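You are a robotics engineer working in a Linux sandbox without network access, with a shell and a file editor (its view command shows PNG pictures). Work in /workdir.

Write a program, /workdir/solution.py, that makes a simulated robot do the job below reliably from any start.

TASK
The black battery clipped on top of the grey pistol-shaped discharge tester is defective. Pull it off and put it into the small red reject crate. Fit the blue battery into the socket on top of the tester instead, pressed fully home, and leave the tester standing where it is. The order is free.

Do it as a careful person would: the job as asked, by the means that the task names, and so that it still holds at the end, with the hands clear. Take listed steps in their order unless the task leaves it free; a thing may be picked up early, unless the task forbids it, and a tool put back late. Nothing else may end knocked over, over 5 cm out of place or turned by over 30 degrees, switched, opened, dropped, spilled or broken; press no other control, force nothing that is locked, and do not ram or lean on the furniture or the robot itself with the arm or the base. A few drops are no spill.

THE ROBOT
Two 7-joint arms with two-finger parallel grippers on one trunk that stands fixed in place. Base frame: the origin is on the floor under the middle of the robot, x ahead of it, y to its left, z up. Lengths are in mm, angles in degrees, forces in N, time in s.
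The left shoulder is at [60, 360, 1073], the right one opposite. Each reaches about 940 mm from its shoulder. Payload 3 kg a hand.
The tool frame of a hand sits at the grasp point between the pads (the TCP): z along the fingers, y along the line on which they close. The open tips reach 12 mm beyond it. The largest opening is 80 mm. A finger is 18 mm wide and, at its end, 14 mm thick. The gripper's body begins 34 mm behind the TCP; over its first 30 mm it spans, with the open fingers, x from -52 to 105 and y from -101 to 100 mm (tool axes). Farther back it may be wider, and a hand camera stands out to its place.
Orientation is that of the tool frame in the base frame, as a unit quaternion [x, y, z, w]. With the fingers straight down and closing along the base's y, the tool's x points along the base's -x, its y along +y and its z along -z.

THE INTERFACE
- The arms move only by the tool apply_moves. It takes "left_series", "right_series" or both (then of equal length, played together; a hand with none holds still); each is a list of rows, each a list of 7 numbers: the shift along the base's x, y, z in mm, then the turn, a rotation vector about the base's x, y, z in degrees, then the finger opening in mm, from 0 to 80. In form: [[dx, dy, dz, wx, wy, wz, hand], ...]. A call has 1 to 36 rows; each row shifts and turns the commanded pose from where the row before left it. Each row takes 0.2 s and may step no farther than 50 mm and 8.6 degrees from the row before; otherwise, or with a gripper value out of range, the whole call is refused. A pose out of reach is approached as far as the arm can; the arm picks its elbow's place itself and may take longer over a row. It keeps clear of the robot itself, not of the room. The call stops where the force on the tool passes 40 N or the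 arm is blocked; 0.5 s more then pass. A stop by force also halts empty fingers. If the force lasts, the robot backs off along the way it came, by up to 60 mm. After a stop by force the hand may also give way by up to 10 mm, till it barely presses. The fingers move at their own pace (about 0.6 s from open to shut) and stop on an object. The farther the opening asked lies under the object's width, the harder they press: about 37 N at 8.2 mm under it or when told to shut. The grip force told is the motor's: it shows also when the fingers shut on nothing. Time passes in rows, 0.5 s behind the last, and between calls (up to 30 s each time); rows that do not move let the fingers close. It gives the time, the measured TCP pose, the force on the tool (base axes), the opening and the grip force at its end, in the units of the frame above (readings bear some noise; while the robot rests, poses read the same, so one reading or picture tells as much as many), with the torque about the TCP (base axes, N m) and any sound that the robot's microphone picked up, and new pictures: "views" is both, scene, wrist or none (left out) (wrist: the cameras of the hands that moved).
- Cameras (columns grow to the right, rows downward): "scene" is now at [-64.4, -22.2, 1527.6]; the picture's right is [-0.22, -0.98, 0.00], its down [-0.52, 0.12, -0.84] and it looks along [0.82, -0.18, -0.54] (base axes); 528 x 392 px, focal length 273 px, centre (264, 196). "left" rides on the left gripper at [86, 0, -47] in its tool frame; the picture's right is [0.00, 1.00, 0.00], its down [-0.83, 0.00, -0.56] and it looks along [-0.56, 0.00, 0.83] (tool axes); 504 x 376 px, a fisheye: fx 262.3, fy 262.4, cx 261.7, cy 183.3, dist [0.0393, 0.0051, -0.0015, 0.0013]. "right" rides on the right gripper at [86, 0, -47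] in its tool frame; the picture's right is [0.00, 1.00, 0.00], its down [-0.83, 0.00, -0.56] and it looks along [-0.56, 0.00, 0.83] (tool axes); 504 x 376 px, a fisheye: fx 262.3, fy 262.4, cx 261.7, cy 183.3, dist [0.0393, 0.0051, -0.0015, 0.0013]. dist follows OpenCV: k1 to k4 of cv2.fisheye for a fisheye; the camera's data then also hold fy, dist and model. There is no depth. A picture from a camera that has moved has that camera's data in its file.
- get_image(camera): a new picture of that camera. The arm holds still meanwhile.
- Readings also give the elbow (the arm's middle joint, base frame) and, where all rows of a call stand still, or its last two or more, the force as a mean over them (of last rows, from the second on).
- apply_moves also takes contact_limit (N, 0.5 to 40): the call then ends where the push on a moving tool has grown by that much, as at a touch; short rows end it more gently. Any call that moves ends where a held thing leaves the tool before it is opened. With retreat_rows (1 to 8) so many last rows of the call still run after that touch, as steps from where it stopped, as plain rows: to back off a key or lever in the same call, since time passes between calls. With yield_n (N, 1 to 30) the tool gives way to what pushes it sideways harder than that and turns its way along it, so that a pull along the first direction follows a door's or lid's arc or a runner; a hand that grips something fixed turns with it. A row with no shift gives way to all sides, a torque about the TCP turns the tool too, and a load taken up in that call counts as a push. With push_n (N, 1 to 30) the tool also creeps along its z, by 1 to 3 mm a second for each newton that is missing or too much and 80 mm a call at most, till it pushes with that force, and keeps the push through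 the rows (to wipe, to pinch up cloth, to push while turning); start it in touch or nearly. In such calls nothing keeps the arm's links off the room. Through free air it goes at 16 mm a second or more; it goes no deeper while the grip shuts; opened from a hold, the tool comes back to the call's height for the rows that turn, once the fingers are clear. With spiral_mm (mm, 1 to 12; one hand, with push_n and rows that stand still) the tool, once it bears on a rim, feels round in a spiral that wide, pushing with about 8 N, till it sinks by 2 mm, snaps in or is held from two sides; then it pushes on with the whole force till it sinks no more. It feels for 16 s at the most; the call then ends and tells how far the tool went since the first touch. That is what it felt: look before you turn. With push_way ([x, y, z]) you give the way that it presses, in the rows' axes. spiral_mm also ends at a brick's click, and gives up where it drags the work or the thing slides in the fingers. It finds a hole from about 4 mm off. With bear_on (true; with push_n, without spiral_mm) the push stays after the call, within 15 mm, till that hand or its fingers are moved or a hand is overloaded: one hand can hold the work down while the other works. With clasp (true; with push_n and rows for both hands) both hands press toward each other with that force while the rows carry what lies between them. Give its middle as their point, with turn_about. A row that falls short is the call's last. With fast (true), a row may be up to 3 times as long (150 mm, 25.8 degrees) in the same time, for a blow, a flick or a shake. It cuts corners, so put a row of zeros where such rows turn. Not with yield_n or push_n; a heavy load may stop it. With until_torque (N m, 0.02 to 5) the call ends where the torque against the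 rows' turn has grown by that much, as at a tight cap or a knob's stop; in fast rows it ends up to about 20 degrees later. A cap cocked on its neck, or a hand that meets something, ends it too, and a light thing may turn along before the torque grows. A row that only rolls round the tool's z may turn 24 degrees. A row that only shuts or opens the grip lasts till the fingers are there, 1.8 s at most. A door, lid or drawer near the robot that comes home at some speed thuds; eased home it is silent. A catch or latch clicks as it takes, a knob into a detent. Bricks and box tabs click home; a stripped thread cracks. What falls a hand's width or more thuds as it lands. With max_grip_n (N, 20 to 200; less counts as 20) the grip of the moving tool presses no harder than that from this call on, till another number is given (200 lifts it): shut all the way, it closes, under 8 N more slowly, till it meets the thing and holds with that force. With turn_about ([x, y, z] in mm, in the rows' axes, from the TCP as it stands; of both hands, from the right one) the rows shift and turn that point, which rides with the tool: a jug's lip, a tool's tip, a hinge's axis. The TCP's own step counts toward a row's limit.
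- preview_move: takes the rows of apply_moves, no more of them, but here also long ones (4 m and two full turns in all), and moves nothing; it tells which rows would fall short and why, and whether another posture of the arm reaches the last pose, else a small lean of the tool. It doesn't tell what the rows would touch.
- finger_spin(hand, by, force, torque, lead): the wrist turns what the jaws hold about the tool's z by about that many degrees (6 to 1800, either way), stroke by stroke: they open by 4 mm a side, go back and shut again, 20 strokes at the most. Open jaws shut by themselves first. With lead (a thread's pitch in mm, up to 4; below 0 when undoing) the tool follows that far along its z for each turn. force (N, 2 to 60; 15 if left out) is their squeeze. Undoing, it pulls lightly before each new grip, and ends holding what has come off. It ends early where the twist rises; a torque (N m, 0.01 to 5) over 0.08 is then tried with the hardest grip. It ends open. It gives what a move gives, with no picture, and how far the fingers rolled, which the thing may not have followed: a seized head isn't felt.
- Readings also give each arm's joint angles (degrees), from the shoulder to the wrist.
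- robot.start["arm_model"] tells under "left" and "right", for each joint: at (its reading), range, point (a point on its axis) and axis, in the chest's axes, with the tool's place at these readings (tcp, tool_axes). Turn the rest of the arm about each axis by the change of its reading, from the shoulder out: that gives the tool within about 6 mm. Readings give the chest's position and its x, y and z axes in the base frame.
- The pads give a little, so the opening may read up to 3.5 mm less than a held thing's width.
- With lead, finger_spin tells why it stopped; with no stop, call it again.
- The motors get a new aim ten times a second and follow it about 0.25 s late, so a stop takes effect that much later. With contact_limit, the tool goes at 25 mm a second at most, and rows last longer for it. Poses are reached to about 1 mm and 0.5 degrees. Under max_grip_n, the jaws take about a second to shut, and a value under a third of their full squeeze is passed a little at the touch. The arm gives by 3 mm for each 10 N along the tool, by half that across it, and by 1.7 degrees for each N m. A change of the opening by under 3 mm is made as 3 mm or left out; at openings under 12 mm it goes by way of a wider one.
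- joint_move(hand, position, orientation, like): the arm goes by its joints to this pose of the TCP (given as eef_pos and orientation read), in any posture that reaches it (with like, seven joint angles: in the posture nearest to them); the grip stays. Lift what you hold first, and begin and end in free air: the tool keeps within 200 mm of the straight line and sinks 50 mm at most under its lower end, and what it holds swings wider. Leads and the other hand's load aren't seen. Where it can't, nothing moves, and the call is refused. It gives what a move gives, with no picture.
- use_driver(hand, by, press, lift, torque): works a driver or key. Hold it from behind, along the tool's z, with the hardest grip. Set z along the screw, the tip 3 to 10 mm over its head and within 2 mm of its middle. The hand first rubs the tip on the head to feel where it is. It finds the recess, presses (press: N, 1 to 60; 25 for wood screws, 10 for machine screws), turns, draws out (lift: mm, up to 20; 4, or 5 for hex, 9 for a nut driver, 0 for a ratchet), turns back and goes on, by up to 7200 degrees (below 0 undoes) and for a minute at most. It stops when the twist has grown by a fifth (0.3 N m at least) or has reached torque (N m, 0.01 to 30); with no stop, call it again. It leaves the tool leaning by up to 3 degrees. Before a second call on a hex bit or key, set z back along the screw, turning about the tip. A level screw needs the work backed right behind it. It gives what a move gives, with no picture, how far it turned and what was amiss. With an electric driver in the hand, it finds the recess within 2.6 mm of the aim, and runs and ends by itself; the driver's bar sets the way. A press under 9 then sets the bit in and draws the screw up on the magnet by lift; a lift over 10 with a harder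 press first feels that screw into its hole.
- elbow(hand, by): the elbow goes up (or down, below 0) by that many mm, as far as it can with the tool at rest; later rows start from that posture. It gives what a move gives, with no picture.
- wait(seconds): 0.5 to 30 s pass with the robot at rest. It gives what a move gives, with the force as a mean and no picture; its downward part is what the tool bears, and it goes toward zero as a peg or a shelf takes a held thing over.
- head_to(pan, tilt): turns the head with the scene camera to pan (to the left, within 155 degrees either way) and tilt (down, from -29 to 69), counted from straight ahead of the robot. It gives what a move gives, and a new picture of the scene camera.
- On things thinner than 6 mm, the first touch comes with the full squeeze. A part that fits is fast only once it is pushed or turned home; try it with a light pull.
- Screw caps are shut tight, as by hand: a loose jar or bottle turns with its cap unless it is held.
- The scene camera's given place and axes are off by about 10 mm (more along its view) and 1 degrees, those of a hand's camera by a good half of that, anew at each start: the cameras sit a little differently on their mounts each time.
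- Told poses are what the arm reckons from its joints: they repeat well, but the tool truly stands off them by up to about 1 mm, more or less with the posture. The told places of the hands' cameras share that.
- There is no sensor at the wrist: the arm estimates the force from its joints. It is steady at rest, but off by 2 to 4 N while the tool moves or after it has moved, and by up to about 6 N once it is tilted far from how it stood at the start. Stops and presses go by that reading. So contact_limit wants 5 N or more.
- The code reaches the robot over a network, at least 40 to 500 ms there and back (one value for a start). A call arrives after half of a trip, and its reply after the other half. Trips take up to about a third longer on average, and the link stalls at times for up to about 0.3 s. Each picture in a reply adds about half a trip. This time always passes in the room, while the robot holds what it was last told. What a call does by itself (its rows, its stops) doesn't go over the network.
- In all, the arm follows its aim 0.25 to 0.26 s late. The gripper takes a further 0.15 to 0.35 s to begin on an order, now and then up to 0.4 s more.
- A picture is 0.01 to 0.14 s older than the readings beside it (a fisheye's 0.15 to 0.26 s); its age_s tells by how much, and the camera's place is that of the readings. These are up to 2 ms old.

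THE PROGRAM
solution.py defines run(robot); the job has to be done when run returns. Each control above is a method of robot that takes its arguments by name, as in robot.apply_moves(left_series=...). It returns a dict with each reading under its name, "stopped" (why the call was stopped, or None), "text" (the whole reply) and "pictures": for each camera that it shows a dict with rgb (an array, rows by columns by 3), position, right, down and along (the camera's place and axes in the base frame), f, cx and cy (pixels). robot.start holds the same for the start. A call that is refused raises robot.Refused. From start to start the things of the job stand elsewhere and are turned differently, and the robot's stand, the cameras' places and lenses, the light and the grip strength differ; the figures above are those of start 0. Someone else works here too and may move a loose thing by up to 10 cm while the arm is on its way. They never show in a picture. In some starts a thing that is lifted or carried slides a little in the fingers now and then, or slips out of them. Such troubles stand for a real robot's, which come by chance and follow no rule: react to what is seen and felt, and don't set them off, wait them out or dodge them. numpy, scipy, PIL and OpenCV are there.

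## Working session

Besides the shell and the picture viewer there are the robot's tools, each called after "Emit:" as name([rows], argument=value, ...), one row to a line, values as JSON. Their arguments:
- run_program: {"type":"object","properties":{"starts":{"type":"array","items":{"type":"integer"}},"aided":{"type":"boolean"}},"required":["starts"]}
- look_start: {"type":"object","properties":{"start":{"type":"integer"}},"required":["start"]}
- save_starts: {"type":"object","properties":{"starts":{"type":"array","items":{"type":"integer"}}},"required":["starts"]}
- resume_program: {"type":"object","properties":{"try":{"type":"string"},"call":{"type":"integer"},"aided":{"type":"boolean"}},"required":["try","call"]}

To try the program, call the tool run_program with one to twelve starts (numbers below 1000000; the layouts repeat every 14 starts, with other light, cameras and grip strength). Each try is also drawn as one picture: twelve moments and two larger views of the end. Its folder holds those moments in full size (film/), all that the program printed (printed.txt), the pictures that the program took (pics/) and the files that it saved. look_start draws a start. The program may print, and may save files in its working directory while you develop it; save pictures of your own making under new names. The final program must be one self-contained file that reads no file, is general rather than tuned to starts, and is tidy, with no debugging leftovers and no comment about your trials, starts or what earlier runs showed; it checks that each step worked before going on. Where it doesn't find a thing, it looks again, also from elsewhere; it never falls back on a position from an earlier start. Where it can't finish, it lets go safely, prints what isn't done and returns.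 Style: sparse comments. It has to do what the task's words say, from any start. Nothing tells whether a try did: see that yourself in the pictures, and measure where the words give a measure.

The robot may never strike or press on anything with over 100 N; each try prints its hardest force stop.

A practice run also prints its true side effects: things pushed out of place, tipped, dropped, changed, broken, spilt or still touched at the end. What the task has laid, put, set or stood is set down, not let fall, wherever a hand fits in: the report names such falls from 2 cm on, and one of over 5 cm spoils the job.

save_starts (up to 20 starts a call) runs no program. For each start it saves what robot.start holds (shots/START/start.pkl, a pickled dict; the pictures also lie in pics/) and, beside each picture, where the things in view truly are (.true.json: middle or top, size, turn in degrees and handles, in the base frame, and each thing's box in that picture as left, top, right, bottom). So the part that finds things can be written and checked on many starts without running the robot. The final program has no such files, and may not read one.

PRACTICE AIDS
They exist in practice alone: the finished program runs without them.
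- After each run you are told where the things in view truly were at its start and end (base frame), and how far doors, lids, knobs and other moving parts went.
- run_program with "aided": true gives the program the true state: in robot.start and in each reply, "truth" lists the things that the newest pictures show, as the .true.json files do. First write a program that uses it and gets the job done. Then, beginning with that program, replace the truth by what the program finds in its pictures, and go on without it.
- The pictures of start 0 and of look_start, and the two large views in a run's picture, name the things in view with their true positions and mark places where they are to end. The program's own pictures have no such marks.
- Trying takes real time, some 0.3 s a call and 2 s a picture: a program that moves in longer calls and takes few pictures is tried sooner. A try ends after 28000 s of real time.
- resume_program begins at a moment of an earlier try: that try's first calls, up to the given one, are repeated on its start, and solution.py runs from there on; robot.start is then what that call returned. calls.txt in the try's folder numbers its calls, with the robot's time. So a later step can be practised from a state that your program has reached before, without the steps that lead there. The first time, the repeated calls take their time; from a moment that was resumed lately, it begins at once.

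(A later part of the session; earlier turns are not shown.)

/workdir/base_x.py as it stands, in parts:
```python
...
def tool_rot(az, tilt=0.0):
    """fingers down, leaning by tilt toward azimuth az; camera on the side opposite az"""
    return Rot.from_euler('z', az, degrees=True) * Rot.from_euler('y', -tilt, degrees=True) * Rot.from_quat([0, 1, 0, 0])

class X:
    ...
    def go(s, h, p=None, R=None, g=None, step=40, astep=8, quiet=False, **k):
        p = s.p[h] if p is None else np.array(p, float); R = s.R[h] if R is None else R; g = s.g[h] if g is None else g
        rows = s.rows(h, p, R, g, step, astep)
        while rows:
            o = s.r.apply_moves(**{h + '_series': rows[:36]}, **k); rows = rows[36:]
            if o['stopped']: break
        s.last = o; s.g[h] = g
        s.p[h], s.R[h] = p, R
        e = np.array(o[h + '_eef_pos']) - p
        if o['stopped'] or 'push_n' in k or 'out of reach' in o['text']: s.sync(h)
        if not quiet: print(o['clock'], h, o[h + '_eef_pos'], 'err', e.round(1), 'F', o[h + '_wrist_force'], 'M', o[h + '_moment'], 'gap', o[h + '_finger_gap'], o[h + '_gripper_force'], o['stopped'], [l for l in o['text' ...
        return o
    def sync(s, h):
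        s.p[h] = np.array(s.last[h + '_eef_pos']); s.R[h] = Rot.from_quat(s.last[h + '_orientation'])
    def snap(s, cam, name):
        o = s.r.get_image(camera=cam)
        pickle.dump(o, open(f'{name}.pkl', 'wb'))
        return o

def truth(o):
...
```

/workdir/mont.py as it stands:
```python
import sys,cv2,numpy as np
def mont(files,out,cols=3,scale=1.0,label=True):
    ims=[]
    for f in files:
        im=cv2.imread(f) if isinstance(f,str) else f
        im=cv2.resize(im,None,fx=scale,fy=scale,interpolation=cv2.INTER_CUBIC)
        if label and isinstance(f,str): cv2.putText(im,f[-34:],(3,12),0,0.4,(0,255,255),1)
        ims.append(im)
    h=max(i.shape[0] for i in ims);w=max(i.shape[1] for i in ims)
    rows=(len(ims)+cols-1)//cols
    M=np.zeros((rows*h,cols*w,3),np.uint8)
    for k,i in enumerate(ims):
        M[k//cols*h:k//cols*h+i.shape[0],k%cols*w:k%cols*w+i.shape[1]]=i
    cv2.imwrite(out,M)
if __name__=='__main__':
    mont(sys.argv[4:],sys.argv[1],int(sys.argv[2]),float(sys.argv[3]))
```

View /workdir/tmp/m.png

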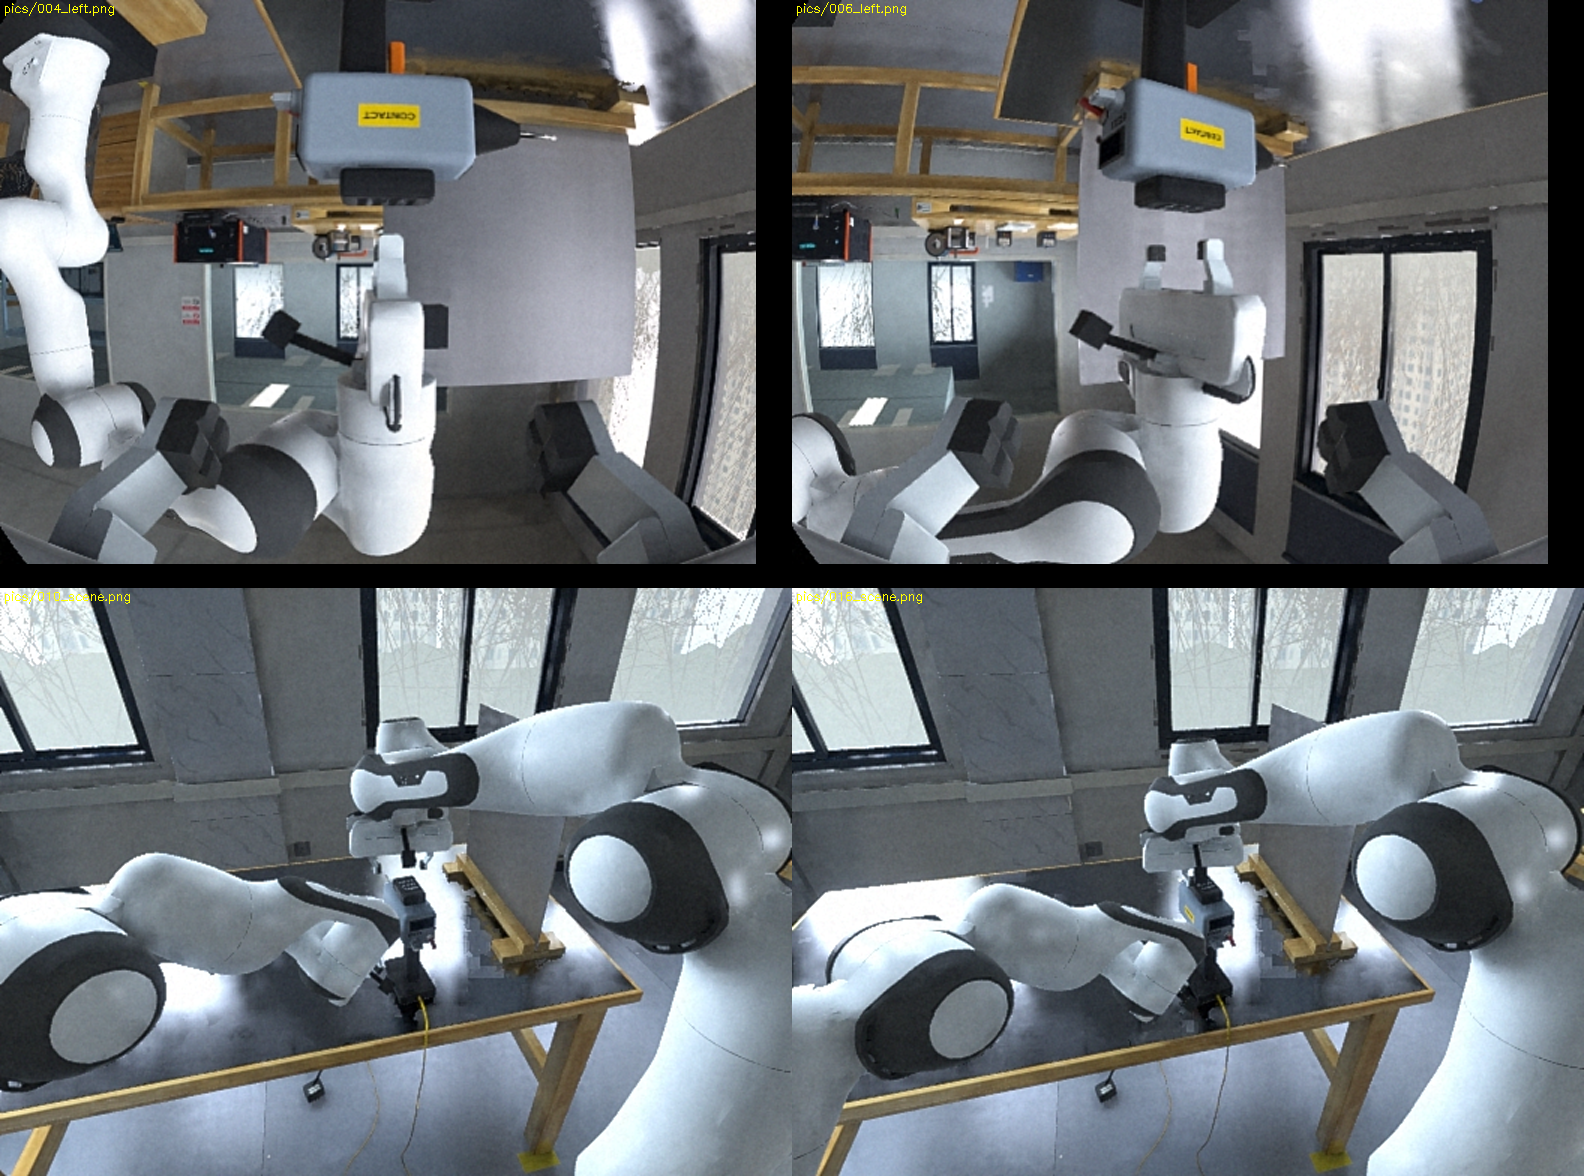

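```bash
cd /workdir; python3 - <<'E'
s=open('base_x.py').read()
s=s.replace("'left joints','right joints')","'left joints','right joints','stop')").replace("o[h + '_gripper_force'], o['stopped'],","o[h + '_gripper_force'], (o['stopped'] or '')[:90],")
open('base_x.py','w').write(s)
E
cat base_x.py > solution.py; cat >> solution.py <<'E'
def run(robot):
    x = X(robot)
    T = truth(robot.start)
    c = np.array(T['old']['centre']); az = T['old']['yaw'] - 90
    G = Rot.from_euler('z', az, degrees=True); o0 = np.array([c[0], c[1], 800.])
    W = lambda *p: o0 + G.apply(p)
    h = 'right'
    def st(o):
        T = truth(o); print('      ', [(T[k]['centre'], T[k]['yaw'], T[k]['tilt']) for k in ('contact discharge gun', 'old') if k in T])
    x.go(h, c + [0, 0, 60], tool_rot(az))
    if T['old']['yaw'] == 85:
        x.go(h, c + [0, 0, 3], step=10); x.go(h, g=0)
        for ax in ([1,0,0],[0,1,0]):
            for a in (2, 4, 6, 8, 0):
                o = x.go(h, R=Rot.from_rotvec(G.apply(ax) * a, degrees=True) * tool_rot(az), astep=1); st(o)
            o = x.go(h, x.p[h] + [0, 0, 8], step=2); st(o)
            o = x.go(h, x.p[h] + [0, 0, -8], step=2); st(o)
        x.go(h, g=80); x.go(h, x.p[h] + [0, 0, 60])
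        print('\n'*3000)
        return
    R = tool_rot(az - 60, 52) * Rot.from_euler('z', -90, degrees=True)
    z = R.apply([0, 0, 1]); hz = z * [1, 1, 0]; hz /= np.linalg.norm(hz)
    tip = W(15, 30, 30)
    x.go('left', tip - z * 12 - hz * 120 + [0, 0, 150], R, g=0)
    x.go('left', tip - z * 12 - hz * 120 + [0, 0, 35], step=15)
    x.go('left', tip - z * 12 + [0, 0, 25], contact_limit=8); x.snap('scene', 's1')
    o = x.go('left', tip - z * 12 + [0, 0, 0], contact_limit=8, step=1.5); print(o['left_joint angles'])
    o = robot.apply_moves(left_series=[[0,0,0,0,0,0,0]]*6, push_n=15, push_way=[0,0,-1], bear_on=True); print(o['left_eef_pos'], o['left_mean force'], o['stopped']); st(o)
    x.go(h, c + [0, 0, 3], step=10); x.go(h, g=0)
    for i in range(12):
        o = x.go(h, x.p[h] + [0, 0, 1]); print('   L', o['left_wrist_force'])
    st(o)
    o = x.go(h, x.p[h] + [0, 0, 60], step=5); x.snap(h, 'a1')
    x.sync('left')
    x.go('left', x.p['left'] + [0, 0, 15])
    x.go('left', x.p['left'] - hz * 120 + [0, 0, 10])
    x.go('left', c + [0, 200, 0], tool_rot(-90, 56)); x.snap('left', 'b1')
    x.go(h, x.p[h] + [0, 0, 100]); x.snap(h, 'a2'); x.snap('left', 'b2')
    x.go(h, c + [0, 0, 10])
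    for i in range(16):
        o = x.go(h, x.p[h] + [0, 0, -1])
    st(o)
    o = x.go(h, x.p[h] + [0, 0, 20], step=2); st(o)
    print('\n'*3000)
E
```

```text
(no output)
```

Emit:
run_program(starts=[0,14], aided=true)

```text
start 0: the program ran to its end; ended at 67 s after 48 calls; force stops 2, the hardest at 65 N; side effects: none; picture: runs/005_start0/film.png
truly, at the start (base frame, mm): contact discharge gun middle [686.0, -192.0, 925.0], turned 86.0 degrees; battery pack middle [640.0, -188.0, 1063.0], turned 86.0 degrees; reject dish middle [856.0, 258.0, 815.0], turned 11.0 degrees; battery pack middle [867.0, 66.0, 813.0], turned 26.0 degrees; discharge gun power switch middle [550.0, -202.0, 981.0], turned to -0.0 degrees (shut 0.0, open 48.0); discharge gun voltage dial middle [555.0, -167.0, 986.0], turned to 0.0 degrees (shut 0.0, open 180.0)
truly, at the end (base frame, mm): contact discharge gun middle [691.0, -222.0, 925.0], turned 80.0 degrees; battery pack middle [645.0, -213.0, 1063.0], turned 80.0 degrees; reject dish middle [856.0, 258.0, 815.0], turned 11.0 degrees; battery pack middle [867.0, 66.0, 813.0], turned 26.0 degrees; discharge gun voltage dial middle [562.0, -184.0, 986.0], turned to 0.0 degrees (shut 0.0, open 180.0); discharge gun power switch middle [554.0, -218.0, 981.0], turned to -0.0 degrees (shut 0.0, open 48.0); contact discharge gun trigger middle [654.0, -215.0, 936.0], slid to -0.0 (shut 0.0, open 6.0)
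truly, parts that move: discharge gun power switch turns from 0 (shut) to 48 (open) degrees: -0 at the start, -0 to -0 on the way, -0 at the end; discharge gun voltage dial turns from 0 (shut) to 180 (open) degrees: 0 at the start, 0 to 0 on the way, 0 at the end; contact discharge gun trigger slides from 0 (shut) to 6 (open) mm: -0 at the start, -0 to -0 on the way, -0 at the end

start 14: the program ran to its end; ended at 29 s after 19 calls; force stops 0; side effects: none; picture: runs/005_start14/film.png
truly, at the start (base frame, mm): contact discharge gun middle [686.0, -192.0, 925.0], turned 85.0 degrees; battery pack middle [640.0, -188.0, 1063.0], turned 85.0 degrees; reject dish middle [856.0, 258.0, 815.0], turned 11.0 degrees; battery pack middle [867.0, 66.0, 813.0], turned 26.0 degrees; discharge gun power switch middle [550.0, -202.0, 981.0], turned to -0.0 degrees (shut 0.0, open 48.0); discharge gun voltage dial middle [555.0, -167.0, 986.0], turned to 0.0 degrees (shut 0.0, open 180.0)
truly, at the end (base frame, mm): contact discharge gun middle [686.0, -191.0, 925.0], turned 85.0 degrees; battery pack middle [640.0, -187.0, 1064.0], turned 85.0 degrees; reject dish middle [856.0, 258.0, 815.0], turned 11.0 degrees; battery pack middle [867.0, 66.0, 813.0], turned 26.0 degrees; discharge gun voltage dial middle [555.0, -166.0, 986.0], turned to 0.0 degrees (shut 0.0, open 180.0); discharge gun power switch middle [550.0, -201.0, 981.0], turned to -0.0 degrees (shut 0.0, open 48.0)
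truly, parts that move: discharge gun power switch turns from 0 (shut) to 48 (open) degrees: -0 at the start, -0 to -0 on the way, -0 at the end; discharge gun voltage dial turns from 0 (shut) to 180 (open) degrees: 0 at the start, 0 to 0 on the way, 0 at the end
```

```bash
cd /workdir/runs/; grep . 005_start14/printed.txt | cut -c1-200; grep . 005_start0/printed.txt | head -9 | cut -c1-260; cd 005_start0; ls film; python3 ../../mont.py ../../tmp/m.png 2 1.3 $(ls pics/*.png | grep -v 000_ | head -1) $(ls film/* | sed -n '3,5p')
```

```text
1.8 right [640.1, -188.0, 1123.7] err [0.1 0.  0.7] F [-1.8, 0.3, -0.1] M [-0.04, -0.35, -0.04] gap 80.0 0.0  []
3.7 right [640.4, -188.1, 1065.5] err [ 0.4 -0.1 -0.5] F [-0.6, 1.4, 0.2] M [-0.08, -0.24, 0.04] gap 80.0 0.0  []
5.7 right [640.3, -188.2, 1065.7] err [ 0.3 -0.2 -0.3] F [-0.3, 1.5, -0.3] M [-0.11, -0.14, 0.05] gap 50.1 31.3  []
6.9 right [640.2, -188.9, 1065.8] err [ 0.2 -0.9 -0.2] F [-0.4, 0.7, -0.6] M [-1.03, -0.01, -0.03] gap 50.1 30.5  []
       [([686.0, -192.0, 925.0], 85.0, 0), ([640.0, -189.0, 1063.0], 85.0, 0)]
8.0 right [640.0, -189.9, 1065.8] err [ 0.  -1.9 -0.2] F [-0.8, -2.1, -0.1] M [-1.42, 0.41, 0.07] gap 50.1 31.1  []
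       [([686.0, -192.0, 925.0], 86.0, 0), ([640.0, -190.0, 1064.0], 86.0, 0)]
9.3 right [640.1, -189.7, 1065.4] err [ 0.1 -1.7 -0.6] F [-0.3, -3.7, 1.7] M [-1.8, 0.21, 0.19] gap 50.6 30.8  []
       [([686.0, -192.0, 925.0], 85.0, 0), ([640.0, -189.0, 1064.0], 85.0, 0)]
10.6 right [640.5, -190.1, 1065.5] err [ 0.5 -2.1 -0.5] F [-1.8, -4.9, 0.0] M [-1.79, 0.22, -0.01] gap 51.1 31.1  []
       [([686.0, -193.0, 925.0], 85.0, 1), ([640.0, -190.0, 1064.0], 85.0, 1)]
13.0 right [640.4, -187.2, 1066.6] err [0.4 0.8 0.6] F [-0.4, 4.6, 3.5] M [-0.19, -0.22, -0.21] gap 50.6 30.9  ['heard: pop']
       [([686.0, -191.0, 925.0], 85.0, 0), ([640.0, -187.0, 1065.0], 85.0, 3)]
14.5 right [640.4, -187.6, 1073.2] err [ 0.4  0.4 -0.8] F [-0.4, 2.5, -2.2] M [-0.4, -0.19, -0.33] gap 50.6 30.9  []
       [([686.0, -191.0, 925.0], 85.0, 0), ([640.0, -188.0, 1072.0], 85.0, 3)]
16.0 right [640.5, -187.2, 1066.9] err [0.5 0.8 0.9] F [-0.3, 4.6, -0.3] M [-0.52, -0.25, -0.16] gap 50.6 30.7  []
       [([686.0, -191.0, 925.0], 85.0, 0), ([640.0, -187.0, 1066.0], 85.0, 3)]
17.2 right [640.8, -187.5, 1066.8] err [0.8 0.5 0.8] F [0.3, 6.6, -0.3] M [-0.49, -0.25, -0.24] gap 50.6 30.9  []
       [([686.0, -191.0, 925.0], 85.0, 0), ([640.0, -188.0, 1065.0], 85.0, 3)]
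18.3 right [640.7, -187.9, 1067.9] err [0.7 0.1 1.9] F [1.6, 5.7, 1.2] M [-0.22, -0.34, -0.27] gap 50.6 31.5  []
       [([686.0, -192.0, 925.0], 85.0, 0), ([640.0, -188.0, 1066.0], 85.0, 4)]
19.6 right [640.6, -187.5, 1067.3] err [0.6 0.5 1.3] F [2.9, 5.1, 2.4] M [-0.26, -0.33, -0.16] gap 50.6 31.4  []
       [([686.0, -191.0, 925.0], 85.0, 0), ([640.0, -188.0, 1066.0], 85.0, 4)]
20.8 right [640.7, -187.3, 1067.3] err [0.7 0.7 1.3] F [2.3, 2.6, 1.1] M [-0.01, -0.27, -0.12] gap 50.4 31.6  []
       [([686.0, -191.0, 925.0], 85.0, 0), ([640.0, -187.0, 1066.0], 84.0, 4)]
23.4 right [639.9, -187.4, 1067.5] err [-0.1  0.6  1.5] F [-2.5, 1.0, 2.9] M [0.19, -0.18, -0.14] gap 50.4 30.8  []
       [([686.0, -191.0, 925.0], 85.0, 0), ([640.0, -187.0, 1066.0], 84.0, 4)]
24.9 right [640.3, -188.6, 1073.5] err [ 0.3 -0.6 -0.5] F [-2.1, 1.0, -0.6] M [-0.26, -0.29, -0.31] gap 50.4 31.5  []
       [([686.0, -191.0, 925.0], 85.0, 0), ([640.0, -189.0, 1072.0], 84.0, 4)]
26.3 right [640.0, -187.3, 1067.0] err [0.  0.7 1. ] F [-0.3, 2.6, 1.2] M [-0.05, 0.02, -0.1] gap 50.1 31.2  []
       [([686.0, -191.0, 925.0], 85.0, 0), ([640.0, -187.0, 1066.0], 85.0, 3)]
27.6 right [640.3, -188.0, 1065.9] err [ 0.3  0.  -0.1] F [-0.6, 0.9, 1.9] M [-0.26, 0.01, -0.09] gap 80.0 0.1  []
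28.6 right [640.1, -188.2, 1126.4] err [ 0.1 -0.2  0.4] F [0.1, 1.8, -1.7] M [-0.25, -0.08, -0.2] gap 80.0 0.0  []
2.2 right [640.2, -187.1, 1122.7] err [ 0.2  0.9 -0.3] F [-0.9, -1.5, 1.1] M [0.21, -0.09, 0.1] gap 80.0 0.1  []
5.1 left [600.7, -42.3, 988.2] err [0.4 0.5 0.8] F [0.6, 1.9, 3.6] M [0.01, -0.04, -0.06] gap 0.0 27.2  []
7.5 left [599.9, -43.0, 872.9] err [-0.4 -0.2  0.5] F [0.0, 1.8, 1.9] M [-0.12, -0.01, 0.02] gap 0.0 26.1  []
13.1 left [653.4, -150.5, 862.4] err [0.5 0.1 0. ] F [-1.5, 5.3, 1.5] M [-0.37, -0.13, 0.12] gap 0.0 26.8  []
16.4 left [652.8, -151.0, 852.8] err [-0.1 -0.4 15.4] F [-0.1, 2.8, 1.8] M [-0.15, -0.12, 0.01] gap 0.0 26.7 stopped in row 11 (left hand): the force on the tool changed by as much as was asked; the  []
[31.7, 49.8, 14.5, 84.7, 96.0, 10.5, -29.0]
[653.4, -152.0, 851.4] [1.89, -0.1, 12.37] None
       [([691.0, -225.0, 925.0], 80.0, 0), ([645.0, -217.0, 1063.0], 80.0, 0)]
20.4 right [639.3, -187.8, 1086.9] err [-0.7  0.2 20.9] F [-4.0, -2.3, 37.8] M [-1.41, 0.56, 0.02] gap 80.0 0.0  []
00_0s.png
01_5s.png
02_13s.png
03_20s.png
04_26s.png
05_32s.png
06_37s.png
07_44s.png
08_49s.png
09_61s.png
10_66s.png
11_67s.png
```

View /workdir/tmp/m.png

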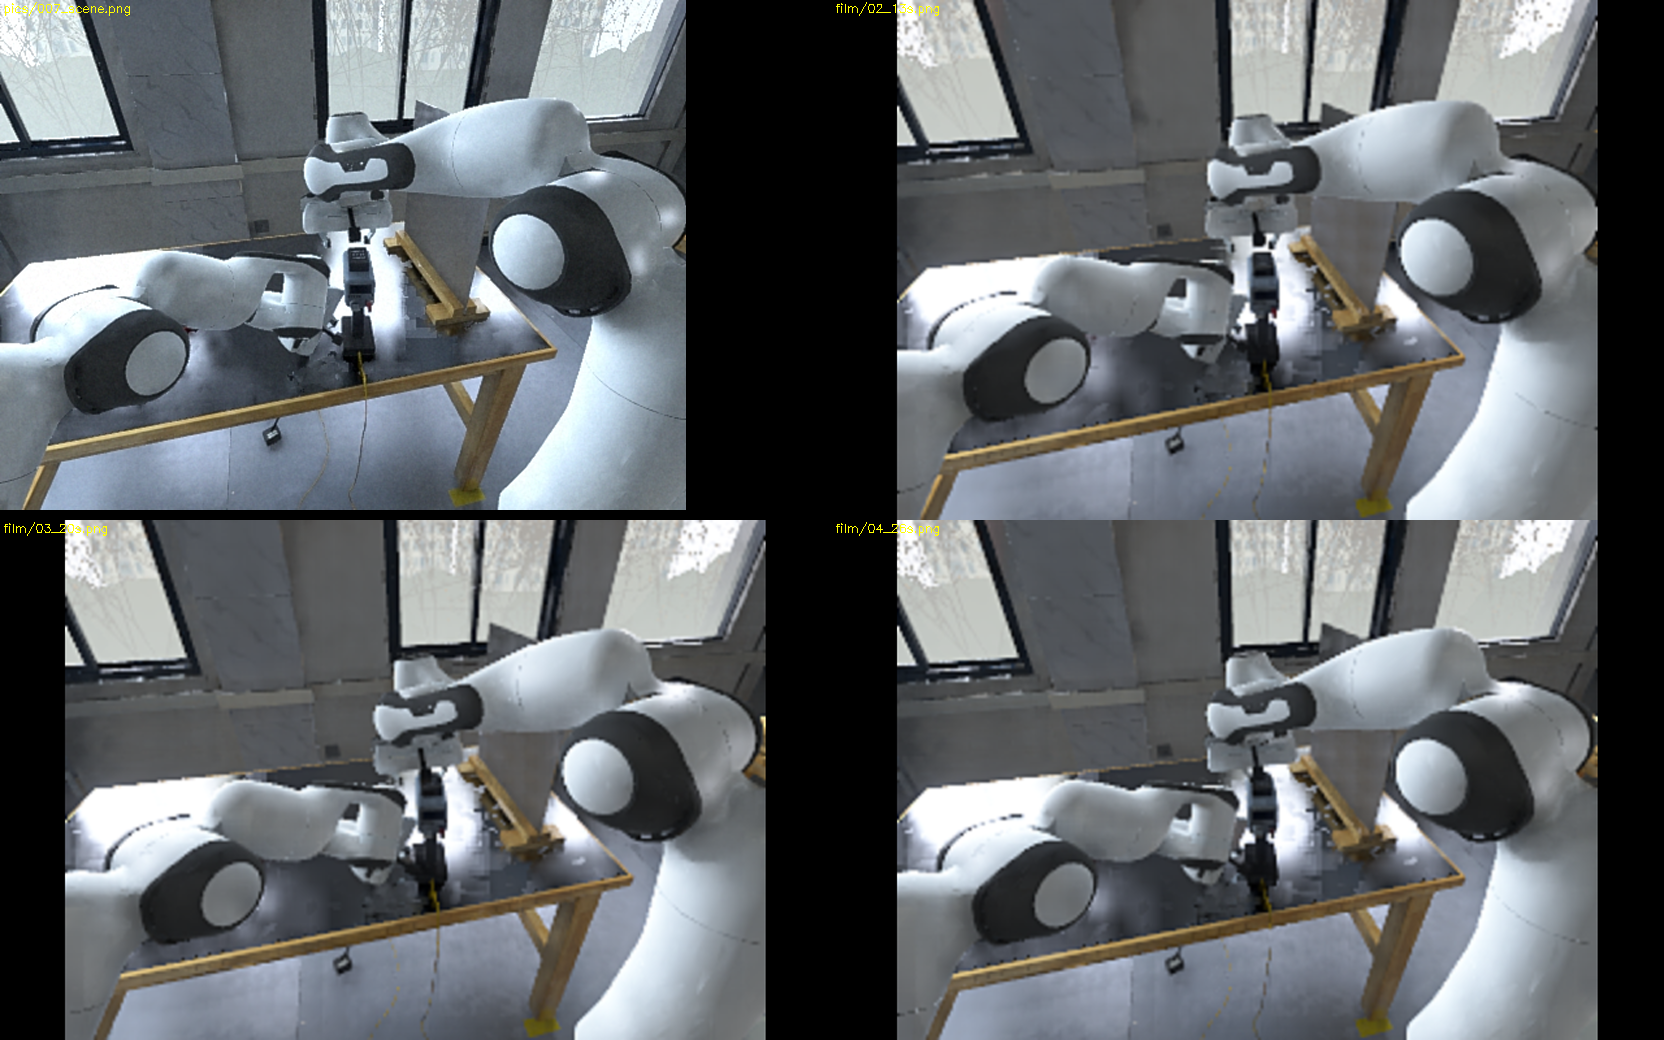

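```bash
cd /workdir; cat base_x.py > solution.py; cat >> solution.py <<'E'
def run(robot):
    x = X(robot)
    T = truth(robot.start)
    c = np.array(T['old']['centre']); az = T['old']['yaw'] - 90
    G = Rot.from_euler('z', az, degrees=True)
    h = 'right'
    def st(tag, o):
        T = truth(o); print(tag, 'F', o[h+'_wrist_force'], 'M', o[h+'_moment'], o[h+'_finger_gap'], o[h+'_gripper_force'], [(T[k]['centre'][1:], T[k]['tilt']) for k in ('contact discharge gun', 'old') if k in T], o.get('heard'), o['stopped'])
    x.go(h, c + [0, 0, 60], tool_rot(az), quiet=True)
    x.go(h, c + [0, 0, 2], step=10, quiet=True); o = x.go(h, g=0, max_grip_n=120, quiet=True); st('grip', o)
    for a in list(np.arange(1, 11.1, 1)) + list(np.arange(10, -11.1, -1.5)):
        o = x.go(h, R=Rot.from_rotvec(G.apply([1,0,0]) * a, degrees=True) * tool_rot(az), astep=0.5, quiet=True); st(a, o)
        if 'pop' in o['text']: break
    o = x.go(h, x.p[h] + [0,0,15], tool_rot(az), step=3, quiet=True); st('up', o)
    if o[h+'_wrist_force'][2] > -8:
        x.go(h, x.p[h] + [0, 0, 40], quiet=True); x.snap(h, 'a1')
        x.go('left', c + [0, 200, -40], tool_rot(-90, 56), quiet=True); x.snap('left', 'b1')
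        x.go(h, x.p[h] + [0, 0, 80], quiet=True); x.snap(h, 'a2')
    print('\n'*3000)
E
```

```text
(no output)
```

Emit:
run_program(starts=[0,14,28], aided=true)

```text
start 0: the program ran to its end; ended at 24 s after 17 calls; force stops 0; side effects: gun pack is still touched; picture: runs/006_start0/film.png
truly, at the start (base frame, mm): contact discharge gun middle [686.0, -192.0, 925.0], turned 86.0 degrees; battery pack middle [640.0, -188.0, 1063.0], turned 86.0 degrees; reject dish middle [856.0, 258.0, 815.0], turned 11.0 degrees; battery pack middle [867.0, 66.0, 813.0], turned 26.0 degrees; discharge gun power switch middle [550.0, -202.0, 981.0], turned to -0.0 degrees (shut 0.0, open 48.0); discharge gun voltage dial middle [555.0, -167.0, 986.0], turned to 0.0 degrees (shut 0.0, open 180.0)
truly, at the end (base frame, mm): contact discharge gun middle [687.0, -181.0, 925.0], turned 86.0 degrees; battery pack middle [640.0, -188.0, 1199.0], turned 86.0 degrees; reject dish middle [856.0, 258.0, 815.0], turned 11.0 degrees; battery pack middle [867.0, 66.0, 813.0], turned 26.0 degrees; discharge gun voltage dial middle [555.0, -158.0, 986.0], turned to 0.0 degrees (shut 0.0, open 180.0); contact discharge gun trigger middle [650.0, -179.0, 936.0], slid to -0.0 (shut 0.0, open 6.0); discharge gun power switch middle [551.0, -193.0, 981.0], turned to -0.0 degrees (shut 0.0, open 48.0)
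truly, parts that move: discharge gun power switch turns from 0 (shut) to 48 (open) degrees: -0 at the start, -0 to -0 on the way, -0 at the end; discharge gun voltage dial turns from 0 (shut) to 180 (open) degrees: 0 at the start, 0 to 0 on the way, 0 at the end; contact discharge gun trigger slides from 0 (shut) to 6 (open) mm: -0 at the start, -0 to -0 on the way, -0 at the end

start 14: the program ran to its end; ended at 23 s after 18 calls; force stops 0; side effects: gun pack is still touched; picture: runs/006_start14/film.png
truly, at the start (base frame, mm): contact discharge gun middle [686.0, -192.0, 925.0], turned 85.0 degrees; battery pack middle [640.0, -188.0, 1063.0], turned 85.0 degrees; reject dish middle [856.0, 258.0, 815.0], turned 11.0 degrees; battery pack middle [867.0, 66.0, 813.0], turned 26.0 degrees; discharge gun power switch middle [550.0, -202.0, 981.0], turned to -0.0 degrees (shut 0.0, open 48.0); discharge gun voltage dial middle [555.0, -167.0, 986.0], turned to 0.0 degrees (shut 0.0, open 180.0)
truly, at the end (base frame, mm): contact discharge gun middle [687.0, -187.0, 925.0], turned 86.0 degrees; battery pack middle [640.0, -188.0, 1199.0], turned 85.0 degrees; reject dish middle [856.0, 258.0, 815.0], turned 11.0 degrees; battery pack middle [867.0, 66.0, 813.0], turned 26.0 degrees; discharge gun voltage dial middle [555.0, -162.0, 986.0], turned to 0.0 degrees (shut 0.0, open 180.0); contact discharge gun trigger middle [649.0, -184.0, 936.0], slid to -0.0 (shut 0.0, open 6.0); discharge gun power switch middle [550.0, -197.0, 981.0], turned to -0.0 degrees (shut 0.0, open 48.0)
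truly, parts that move: discharge gun power switch turns from 0 (shut) to 48 (open) degrees: -0 at the start, -0 to -0 on the way, -0 at the end; discharge gun voltage dial turns from 0 (shut) to 180 (open) degrees: 0 at the start, 0 to 0 on the way, 0 at the end; contact discharge gun trigger slides from 0 (shut) to 6 (open) mm: -0 at the start, -0 to -0 on the way, -0 at the end

start 28: the program ran to its end; ended at 25 s after 19 calls; force stops 0; side effects: gun pack is still touched; picture: runs/006_start28/film.png
truly, at the start (base frame, mm): contact discharge gun middle [686.0, -192.0, 925.0], turned 85.0 degrees; battery pack middle [640.0, -188.0, 1063.0], turned 85.0 degrees; reject dish middle [856.0, 258.0, 815.0], turned 11.0 degrees; battery pack middle [867.0, 66.0, 813.0], turned 26.0 degrees; discharge gun power switch middle [550.0, -202.0, 981.0], turned to -0.0 degrees (shut 0.0, open 48.0); discharge gun voltage dial middle [555.0, -167.0, 986.0], turned to 0.0 degrees (shut 0.0, open 180.0)
truly, at the end (base frame, mm): contact discharge gun middle [687.0, -188.0, 925.0], turned 85.0 degrees; battery pack middle [640.0, -188.0, 1199.0], turned 85.0 degrees; reject dish middle [856.0, 258.0, 815.0], turned 11.0 degrees; battery pack middle [867.0, 66.0, 813.0], turned 26.0 degrees; discharge gun voltage dial middle [555.0, -163.0, 986.0], turned to 0.0 degrees (shut 0.0, open 180.0); contact discharge gun trigger middle [649.0, -185.0, 936.0], slid to -0.0 (shut 0.0, open 6.0); discharge gun power switch middle [550.0, -197.0, 981.0], turned to -0.0 degrees (shut 0.0, open 48.0)
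truly, parts that move: discharge gun power switch turns from 0 (shut) to 48 (open) degrees: -0 at the start, -0 to -0 on the way, -0 at the end; discharge gun voltage dial turns from 0 (shut) to 180 (open) degrees: 0 at the start, 0 to 0 on the way, 0 at the end; contact discharge gun trigger slides from 0 (shut) to 6 (open) mm: -0 at the start, -0 to -0 on the way, -0 at the end
```

```bash
cd /workdir/runs/; for d in 006*; do echo $d; grep . $d/printed.txt | cut -c1-200; done; python3 ../mont.py ../tmp/m.png 3 1.3 $(ls 006_start14/pics/*.png | grep -v 000_)
```

```text
006_start0
grip F [1.7, -1.4, 1.0] M [0.04, 0.3, 0.28] 50.0 37.1 [([-192.0, 925.0], 0), ([-188.0, 1063.0], 0)] None None
1.0 F [-1.0, -1.7, 1.5] M [-0.43, -0.01, 0.2] 50.0 36.8 [([-192.0, 925.0], 0), ([-188.0, 1063.0], 0)] None None
2.0 F [-0.5, -3.0, 1.1] M [-0.92, 0.07, -0.08] 50.0 37.3 [([-192.0, 925.0], 0), ([-189.0, 1064.0], 0)] None None
3.0 F [1.4, -4.3, 1.9] M [-1.13, 0.25, 0.01] 50.0 37.2 [([-192.0, 925.0], 0), ([-189.0, 1064.0], 0)] None None
4.0 F [0.4, -4.0, 2.5] M [-1.6, 0.02, -0.12] 50.0 36.6 [([-192.0, 925.0], 1), ([-190.0, 1064.0], 1)] None None
5.0 F [-0.1, -4.9, 0.7] M [-1.59, 0.07, -0.14] 50.0 37.0 [([-192.0, 926.0], 1), ([-191.0, 1064.0], 1)] None None
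6.0 F [0.7, -5.2, 1.1] M [-1.62, 0.04, -0.1] 50.4 36.7 [([-192.0, 926.0], 1), ([-190.0, 1064.0], 1)] None None
7.0 F [1.1, 1.3, 5.7] M [0.05, 0.23, 0.06] 50.4 36.8 [([-185.0, 926.0], 1), ([-185.0, 1066.0], 5)] pop None
up F [1.3, -0.8, -2.3] M [0.07, 0.14, 0.22] 50.4 37.1 [([-181.0, 925.0], 0), ([-188.0, 1079.0], 2)] None None
006_start14
grip F [0.4, 2.1, 0.1] M [-0.14, -0.13, -0.01] 50.1 31.3 [([-192.0, 925.0], 0), ([-188.0, 1063.0], 0)] None None
1.0 F [0.5, 1.9, -0.1] M [-0.54, -0.03, -0.1] 50.1 31.2 [([-192.0, 925.0], 0), ([-188.0, 1063.0], 0)] None None
2.0 F [-0.6, -0.8, -0.6] M [-1.06, 0.16, 0.02] 50.1 31.3 [([-192.0, 925.0], 0), ([-189.0, 1063.0], 0)] None None
3.0 F [-0.5, -1.6, 0.1] M [-1.28, 0.33, -0.04] 50.1 30.7 [([-192.0, 925.0], 0), ([-189.0, 1064.0], 0)] None None
4.0 F [-0.5, -1.6, -1.6] M [-1.56, 0.25, -0.11] 50.1 30.9 [([-192.0, 925.0], 0), ([-190.0, 1064.0], 1)] None None
5.0 F [-1.3, -2.8, -0.5] M [-1.64, 0.26, 0.16] 50.4 30.8 [([-192.0, 925.0], 0), ([-190.0, 1064.0], 0)] None None
6.0 F [-1.6, -3.4, 0.3] M [-1.68, 0.12, 0.19] 50.6 31.2 [([-192.0, 925.0], 0), ([-190.0, 1064.0], 0)] None None
7.0 F [-0.4, -3.1, 1.5] M [-1.77, 0.17, 0.05] 50.6 30.5 [([-192.0, 925.0], 0), ([-189.0, 1064.0], 0)] None None
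8.0 F [0.0, 3.3, 3.9] M [-0.26, -0.31, -0.04] 50.8 30.9 [([-187.0, 925.0], 0), ([-186.0, 1066.0], 4)] pop None
up F [-1.3, 0.9, -1.7] M [-0.41, -0.23, -0.21] 50.8 31.0 [([-187.0, 925.0], 0), ([-188.0, 1079.0], 4)] None None
006_start28
grip F [2.2, 3.1, -0.7] M [-0.17, -0.05, 0.09] 49.9 29.0 [([-192.0, 925.0], 0), ([-188.0, 1063.0], 0)] None None
1.0 F [-0.7, 2.3, -0.4] M [-0.84, -0.07, 0.06] 49.9 29.1 [([-192.0, 925.0], 0), ([-188.0, 1063.0], 0)] None None
2.0 F [-0.7, -0.4, -0.3] M [-1.01, -0.05, 0.24] 49.9 28.6 [([-192.0, 925.0], 0), ([-188.0, 1063.0], 0)] None None
3.0 F [0.7, -0.3, 0.6] M [-1.36, 0.26, 0.14] 49.9 28.9 [([-192.0, 925.0], 0), ([-189.0, 1063.0], 0)] None None
4.0 F [0.9, -0.3, 1.0] M [-1.62, 0.18, 0.2] 50.2 29.1 [([-192.0, 925.0], 0), ([-189.0, 1063.0], 0)] None None
5.0 F [0.2, -2.3, 0.3] M [-1.47, 0.23, 0.07] 50.4 29.3 [([-192.0, 925.0], 0), ([-189.0, 1064.0], 0)] None None
6.0 F [-0.6, -2.9, 2.0] M [-1.3, 0.23, 0.21] 50.6 29.3 [([-193.0, 925.0], 1), ([-190.0, 1064.0], 1)] None None
7.0 F [-1.2, -2.4, 2.4] M [-1.47, 0.16, 0.1] 50.8 29.3 [([-192.0, 925.0], 0), ([-189.0, 1064.0], 0)] None None
8.0 F [-1.2, -2.5, 2.0] M [-1.64, 0.24, 0.23] 51.0 29.0 [([-192.0, 925.0], 1), ([-190.0, 1064.0], 1)] None None
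9.0 F [0.4, 2.9, 6.5] M [-0.21, -0.07, -0.01] 51.0 28.8 [([-188.0, 925.0], 0), ([-185.0, 1066.0], 5)] pop None
up F [-0.5, 1.7, -2.6] M [-0.07, -0.11, 0.03] 51.0 28.9 [([-188.0, 925.0], 0), ([-188.0, 1078.0], 4)] None None
```

View /workdir/tmp/m.png

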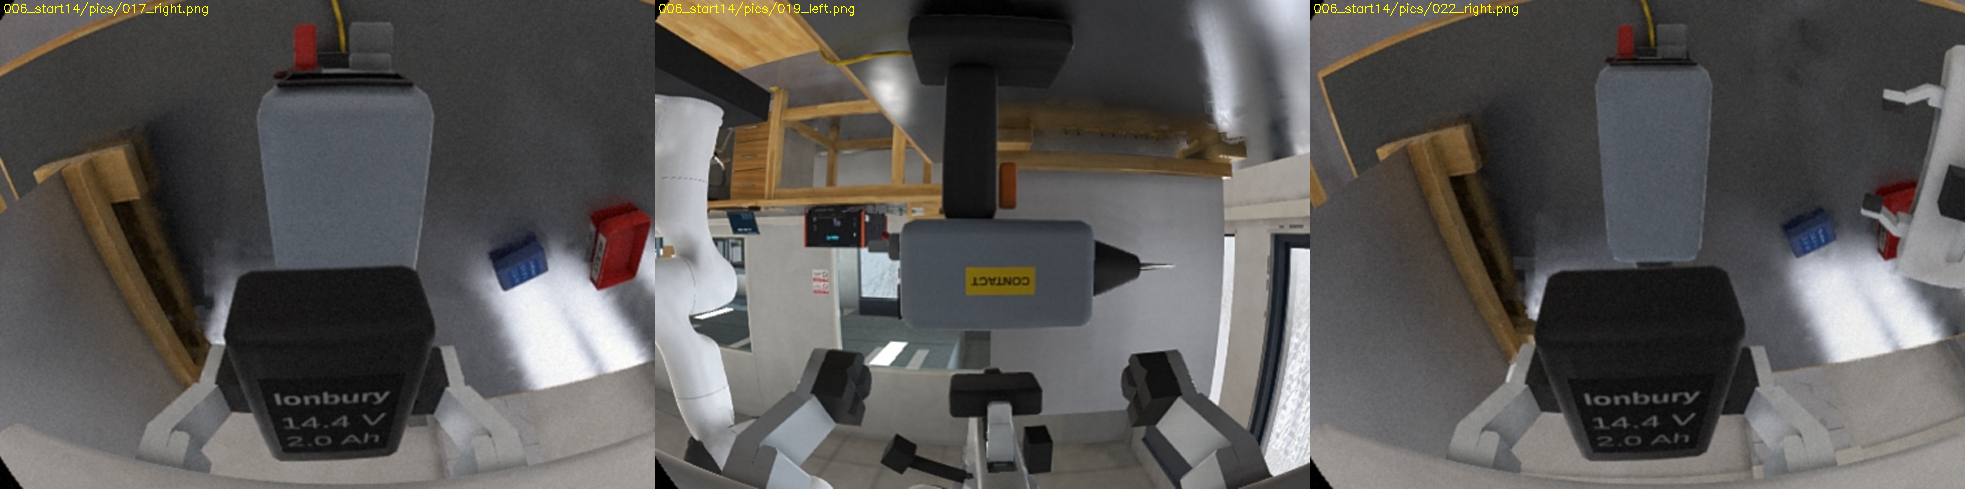

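```bash
cd /workdir; cat base_x.py > solution.py; cat >> solution.py <<'E'
def run(robot):
    x = X(robot)
    T = truth(robot.start)
    c = np.array(T['old']['centre']); az = T['old']['yaw'] - 90
    n = np.array(T['new']['centre']); naz = T['new']['yaw'] - 90
    G = Rot.from_euler('z', az, degrees=True)
    h = 'right'
    def st(tag, o):
        T = truth(o); print(tag, o[h+'_eef_pos'][2], 'F', G.inv().apply(o[h+'_wrist_force']).round(1), 'M', G.inv().apply(o[h+'_moment']).round(2), o[h+'_finger_gap'], [(G.inv().apply(T[k]['centre']-c).round(0).tolist(), T[k]['yaw'], T[k]['tilt']) for k in ('contact discharge gun', 'old') if k in T], o.get('heard') or '', (o['stopped'] or '')[:16])
    go = lambda *a, **k: x.go(h, *a, quiet=True, **k)
    go(c + [0, 0, 60], tool_rot(az), g=58)
    go(c + [0, 0, 4], step=10); o = go(c + [0, 0, -8], step=1, contact_limit=7); st('touch', o)
    o = go(g=0); st('grip', o)
    for a in list(np.arange(1, 11.1, 1)):
        o = go(R=Rot.from_rotvec(G.apply([1,0,0]) * a, degrees=True) * tool_rot(az), astep=0.5); st(a, o)
        if 'pop' in o['text']: break
    o = go(x.p[h] + [0,0,15], tool_rot(az), step=3); st('up', o)
    go(x.p[h] + [0,0,40])
    go([520, -60, 1120], tool_rot(0)); go([560, 60, 830]); go([560, 60, 810], step=2, contact_limit=6); go(g=80); go([560, 60, 950])
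    go(n + [0, 0, 130], tool_rot(naz + 180)); go(n + [0, 0, 4], step=15); go(g=0); go(n + [0, 0, 310])
    o = go(c + [0, 0, 60], tool_rot(az))
    g = truth(o)['contact discharge gun']; a = np.radians(g['yaw'])
    s = np.array(g['centre']) + 46.5 * np.array([-np.sin(a), np.cos(a), 0]); s[2] = 1067
    for off in ([10, 0], [7, 0], [5, 0], [3, 0], [0, 0]):
        p = s + G.apply([*off, 0])
        go(p + [0, 0, 5], step=8)
        for d in (2, 4, 6, 8, 10):
            o = go(p + [0, 0, -d], step=1)
            if d == 10 or o.get('heard'): st((off, d), o)
        o = go(p + [0, 0, 5], step=2); st('lift', o)
        if o[h + '_wrist_force'][2] < -7: break
    go(p, step=2); go(g=80); o = go(p + [0, 0, 60]); st('end', o)
    print('\n'*3000)
E
```

```text
(no output)
```

Emit:
run_program(starts=[4,18], aided=true)

```text
start 4: the program ran to its end; ended at 94 s after 65 calls; force stops 0; side effects: none; picture: runs/007_start4/film.png
truly, at the start (base frame, mm): contact discharge gun middle [676.0, -307.0, 925.0], turned 50.0 degrees; battery pack middle [640.0, -277.0, 1063.0], turned 50.0 degrees; reject dish middle [630.0, 255.0, 815.0], turned 124.0 degrees; battery pack middle [684.0, -17.0, 813.0], turned -115.0 degrees; discharge gun power switch middle [558.0, -236.0, 981.0], turned to -0.0 degrees (shut 0.0, open 48.0); discharge gun voltage dial middle [582.0, -211.0, 986.0], turned to 0.0 degrees (shut 0.0, open 180.0)
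truly, at the end (base frame, mm): contact discharge gun middle [675.0, -307.0, 925.0], turned 51.0 degrees; battery pack middle [560.0, 59.0, 813.0], turned 90.0 degrees; reject dish middle [630.0, 255.0, 815.0], turned 124.0 degrees; battery pack middle [684.0, -16.0, 813.0], turned -116.0 degrees; discharge gun voltage dial middle [581.0, -212.0, 986.0], turned to 0.0 degrees (shut 0.0, open 180.0); discharge gun power switch middle [557.0, -238.0, 981.0], turned to -0.0 degrees (shut 0.0, open 48.0); vertical coupling plate middle [880.0, -540.0, 1072.0], turned -90.0 degrees
truly, parts that move: discharge gun power switch turns from 0 (shut) to 48 (open) degrees: -0 at the start, -0 to -0 on the way, -0 at the end; discharge gun voltage dial turns from 0 (shut) to 180 (open) degrees: 0 at the start, 0 to 0 on the way, 0 at the end

start 18: the program ran to its end; ended at 132 s after 61 calls; force stops 0; side effects: gun pack was dropped, not set down; picture: runs/007_start18/film.png
truly, at the start (base frame, mm): contact discharge gun middle [676.0, -307.0, 925.0], turned 50.0 degrees; battery pack middle [640.0, -277.0, 1063.0], turned 50.0 degrees; reject dish middle [630.0, 255.0, 815.0], turned 124.0 degrees; battery pack middle [684.0, -17.0, 813.0], turned -115.0 degrees; discharge gun power switch middle [558.0, -236.0, 981.0], turned to -0.0 degrees (shut 0.0, open 48.0); discharge gun voltage dial middle [582.0, -211.0, 986.0], turned to 0.0 degrees (shut 0.0, open 180.0)
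truly, at the end (base frame, mm): contact discharge gun middle [676.0, -307.0, 925.0], turned 50.0 degrees; battery pack middle [533.0, -56.0, 813.0], turned 87.0 degrees; reject dish middle [630.0, 255.0, 815.0], turned 124.0 degrees; battery pack middle [684.0, -17.0, 813.0], turned -115.0 degrees; discharge gun voltage dial middle [583.0, -210.0, 986.0], turned to 0.0 degrees (shut 0.0, open 180.0); discharge gun power switch middle [559.0, -235.0, 981.0], turned to -0.0 degrees (shut 0.0, open 48.0); vertical coupling plate middle [880.0, -540.0, 1072.0], turned -90.0 degrees
truly, parts that move: discharge gun power switch turns from 0 (shut) to 48 (open) degrees: -0 at the start, -0 to -0 on the way, -0 at the end; discharge gun voltage dial turns from 0 (shut) to 180 (open) degrees: 0 at the start, 0 to 0 on the way, 0 at the end
```

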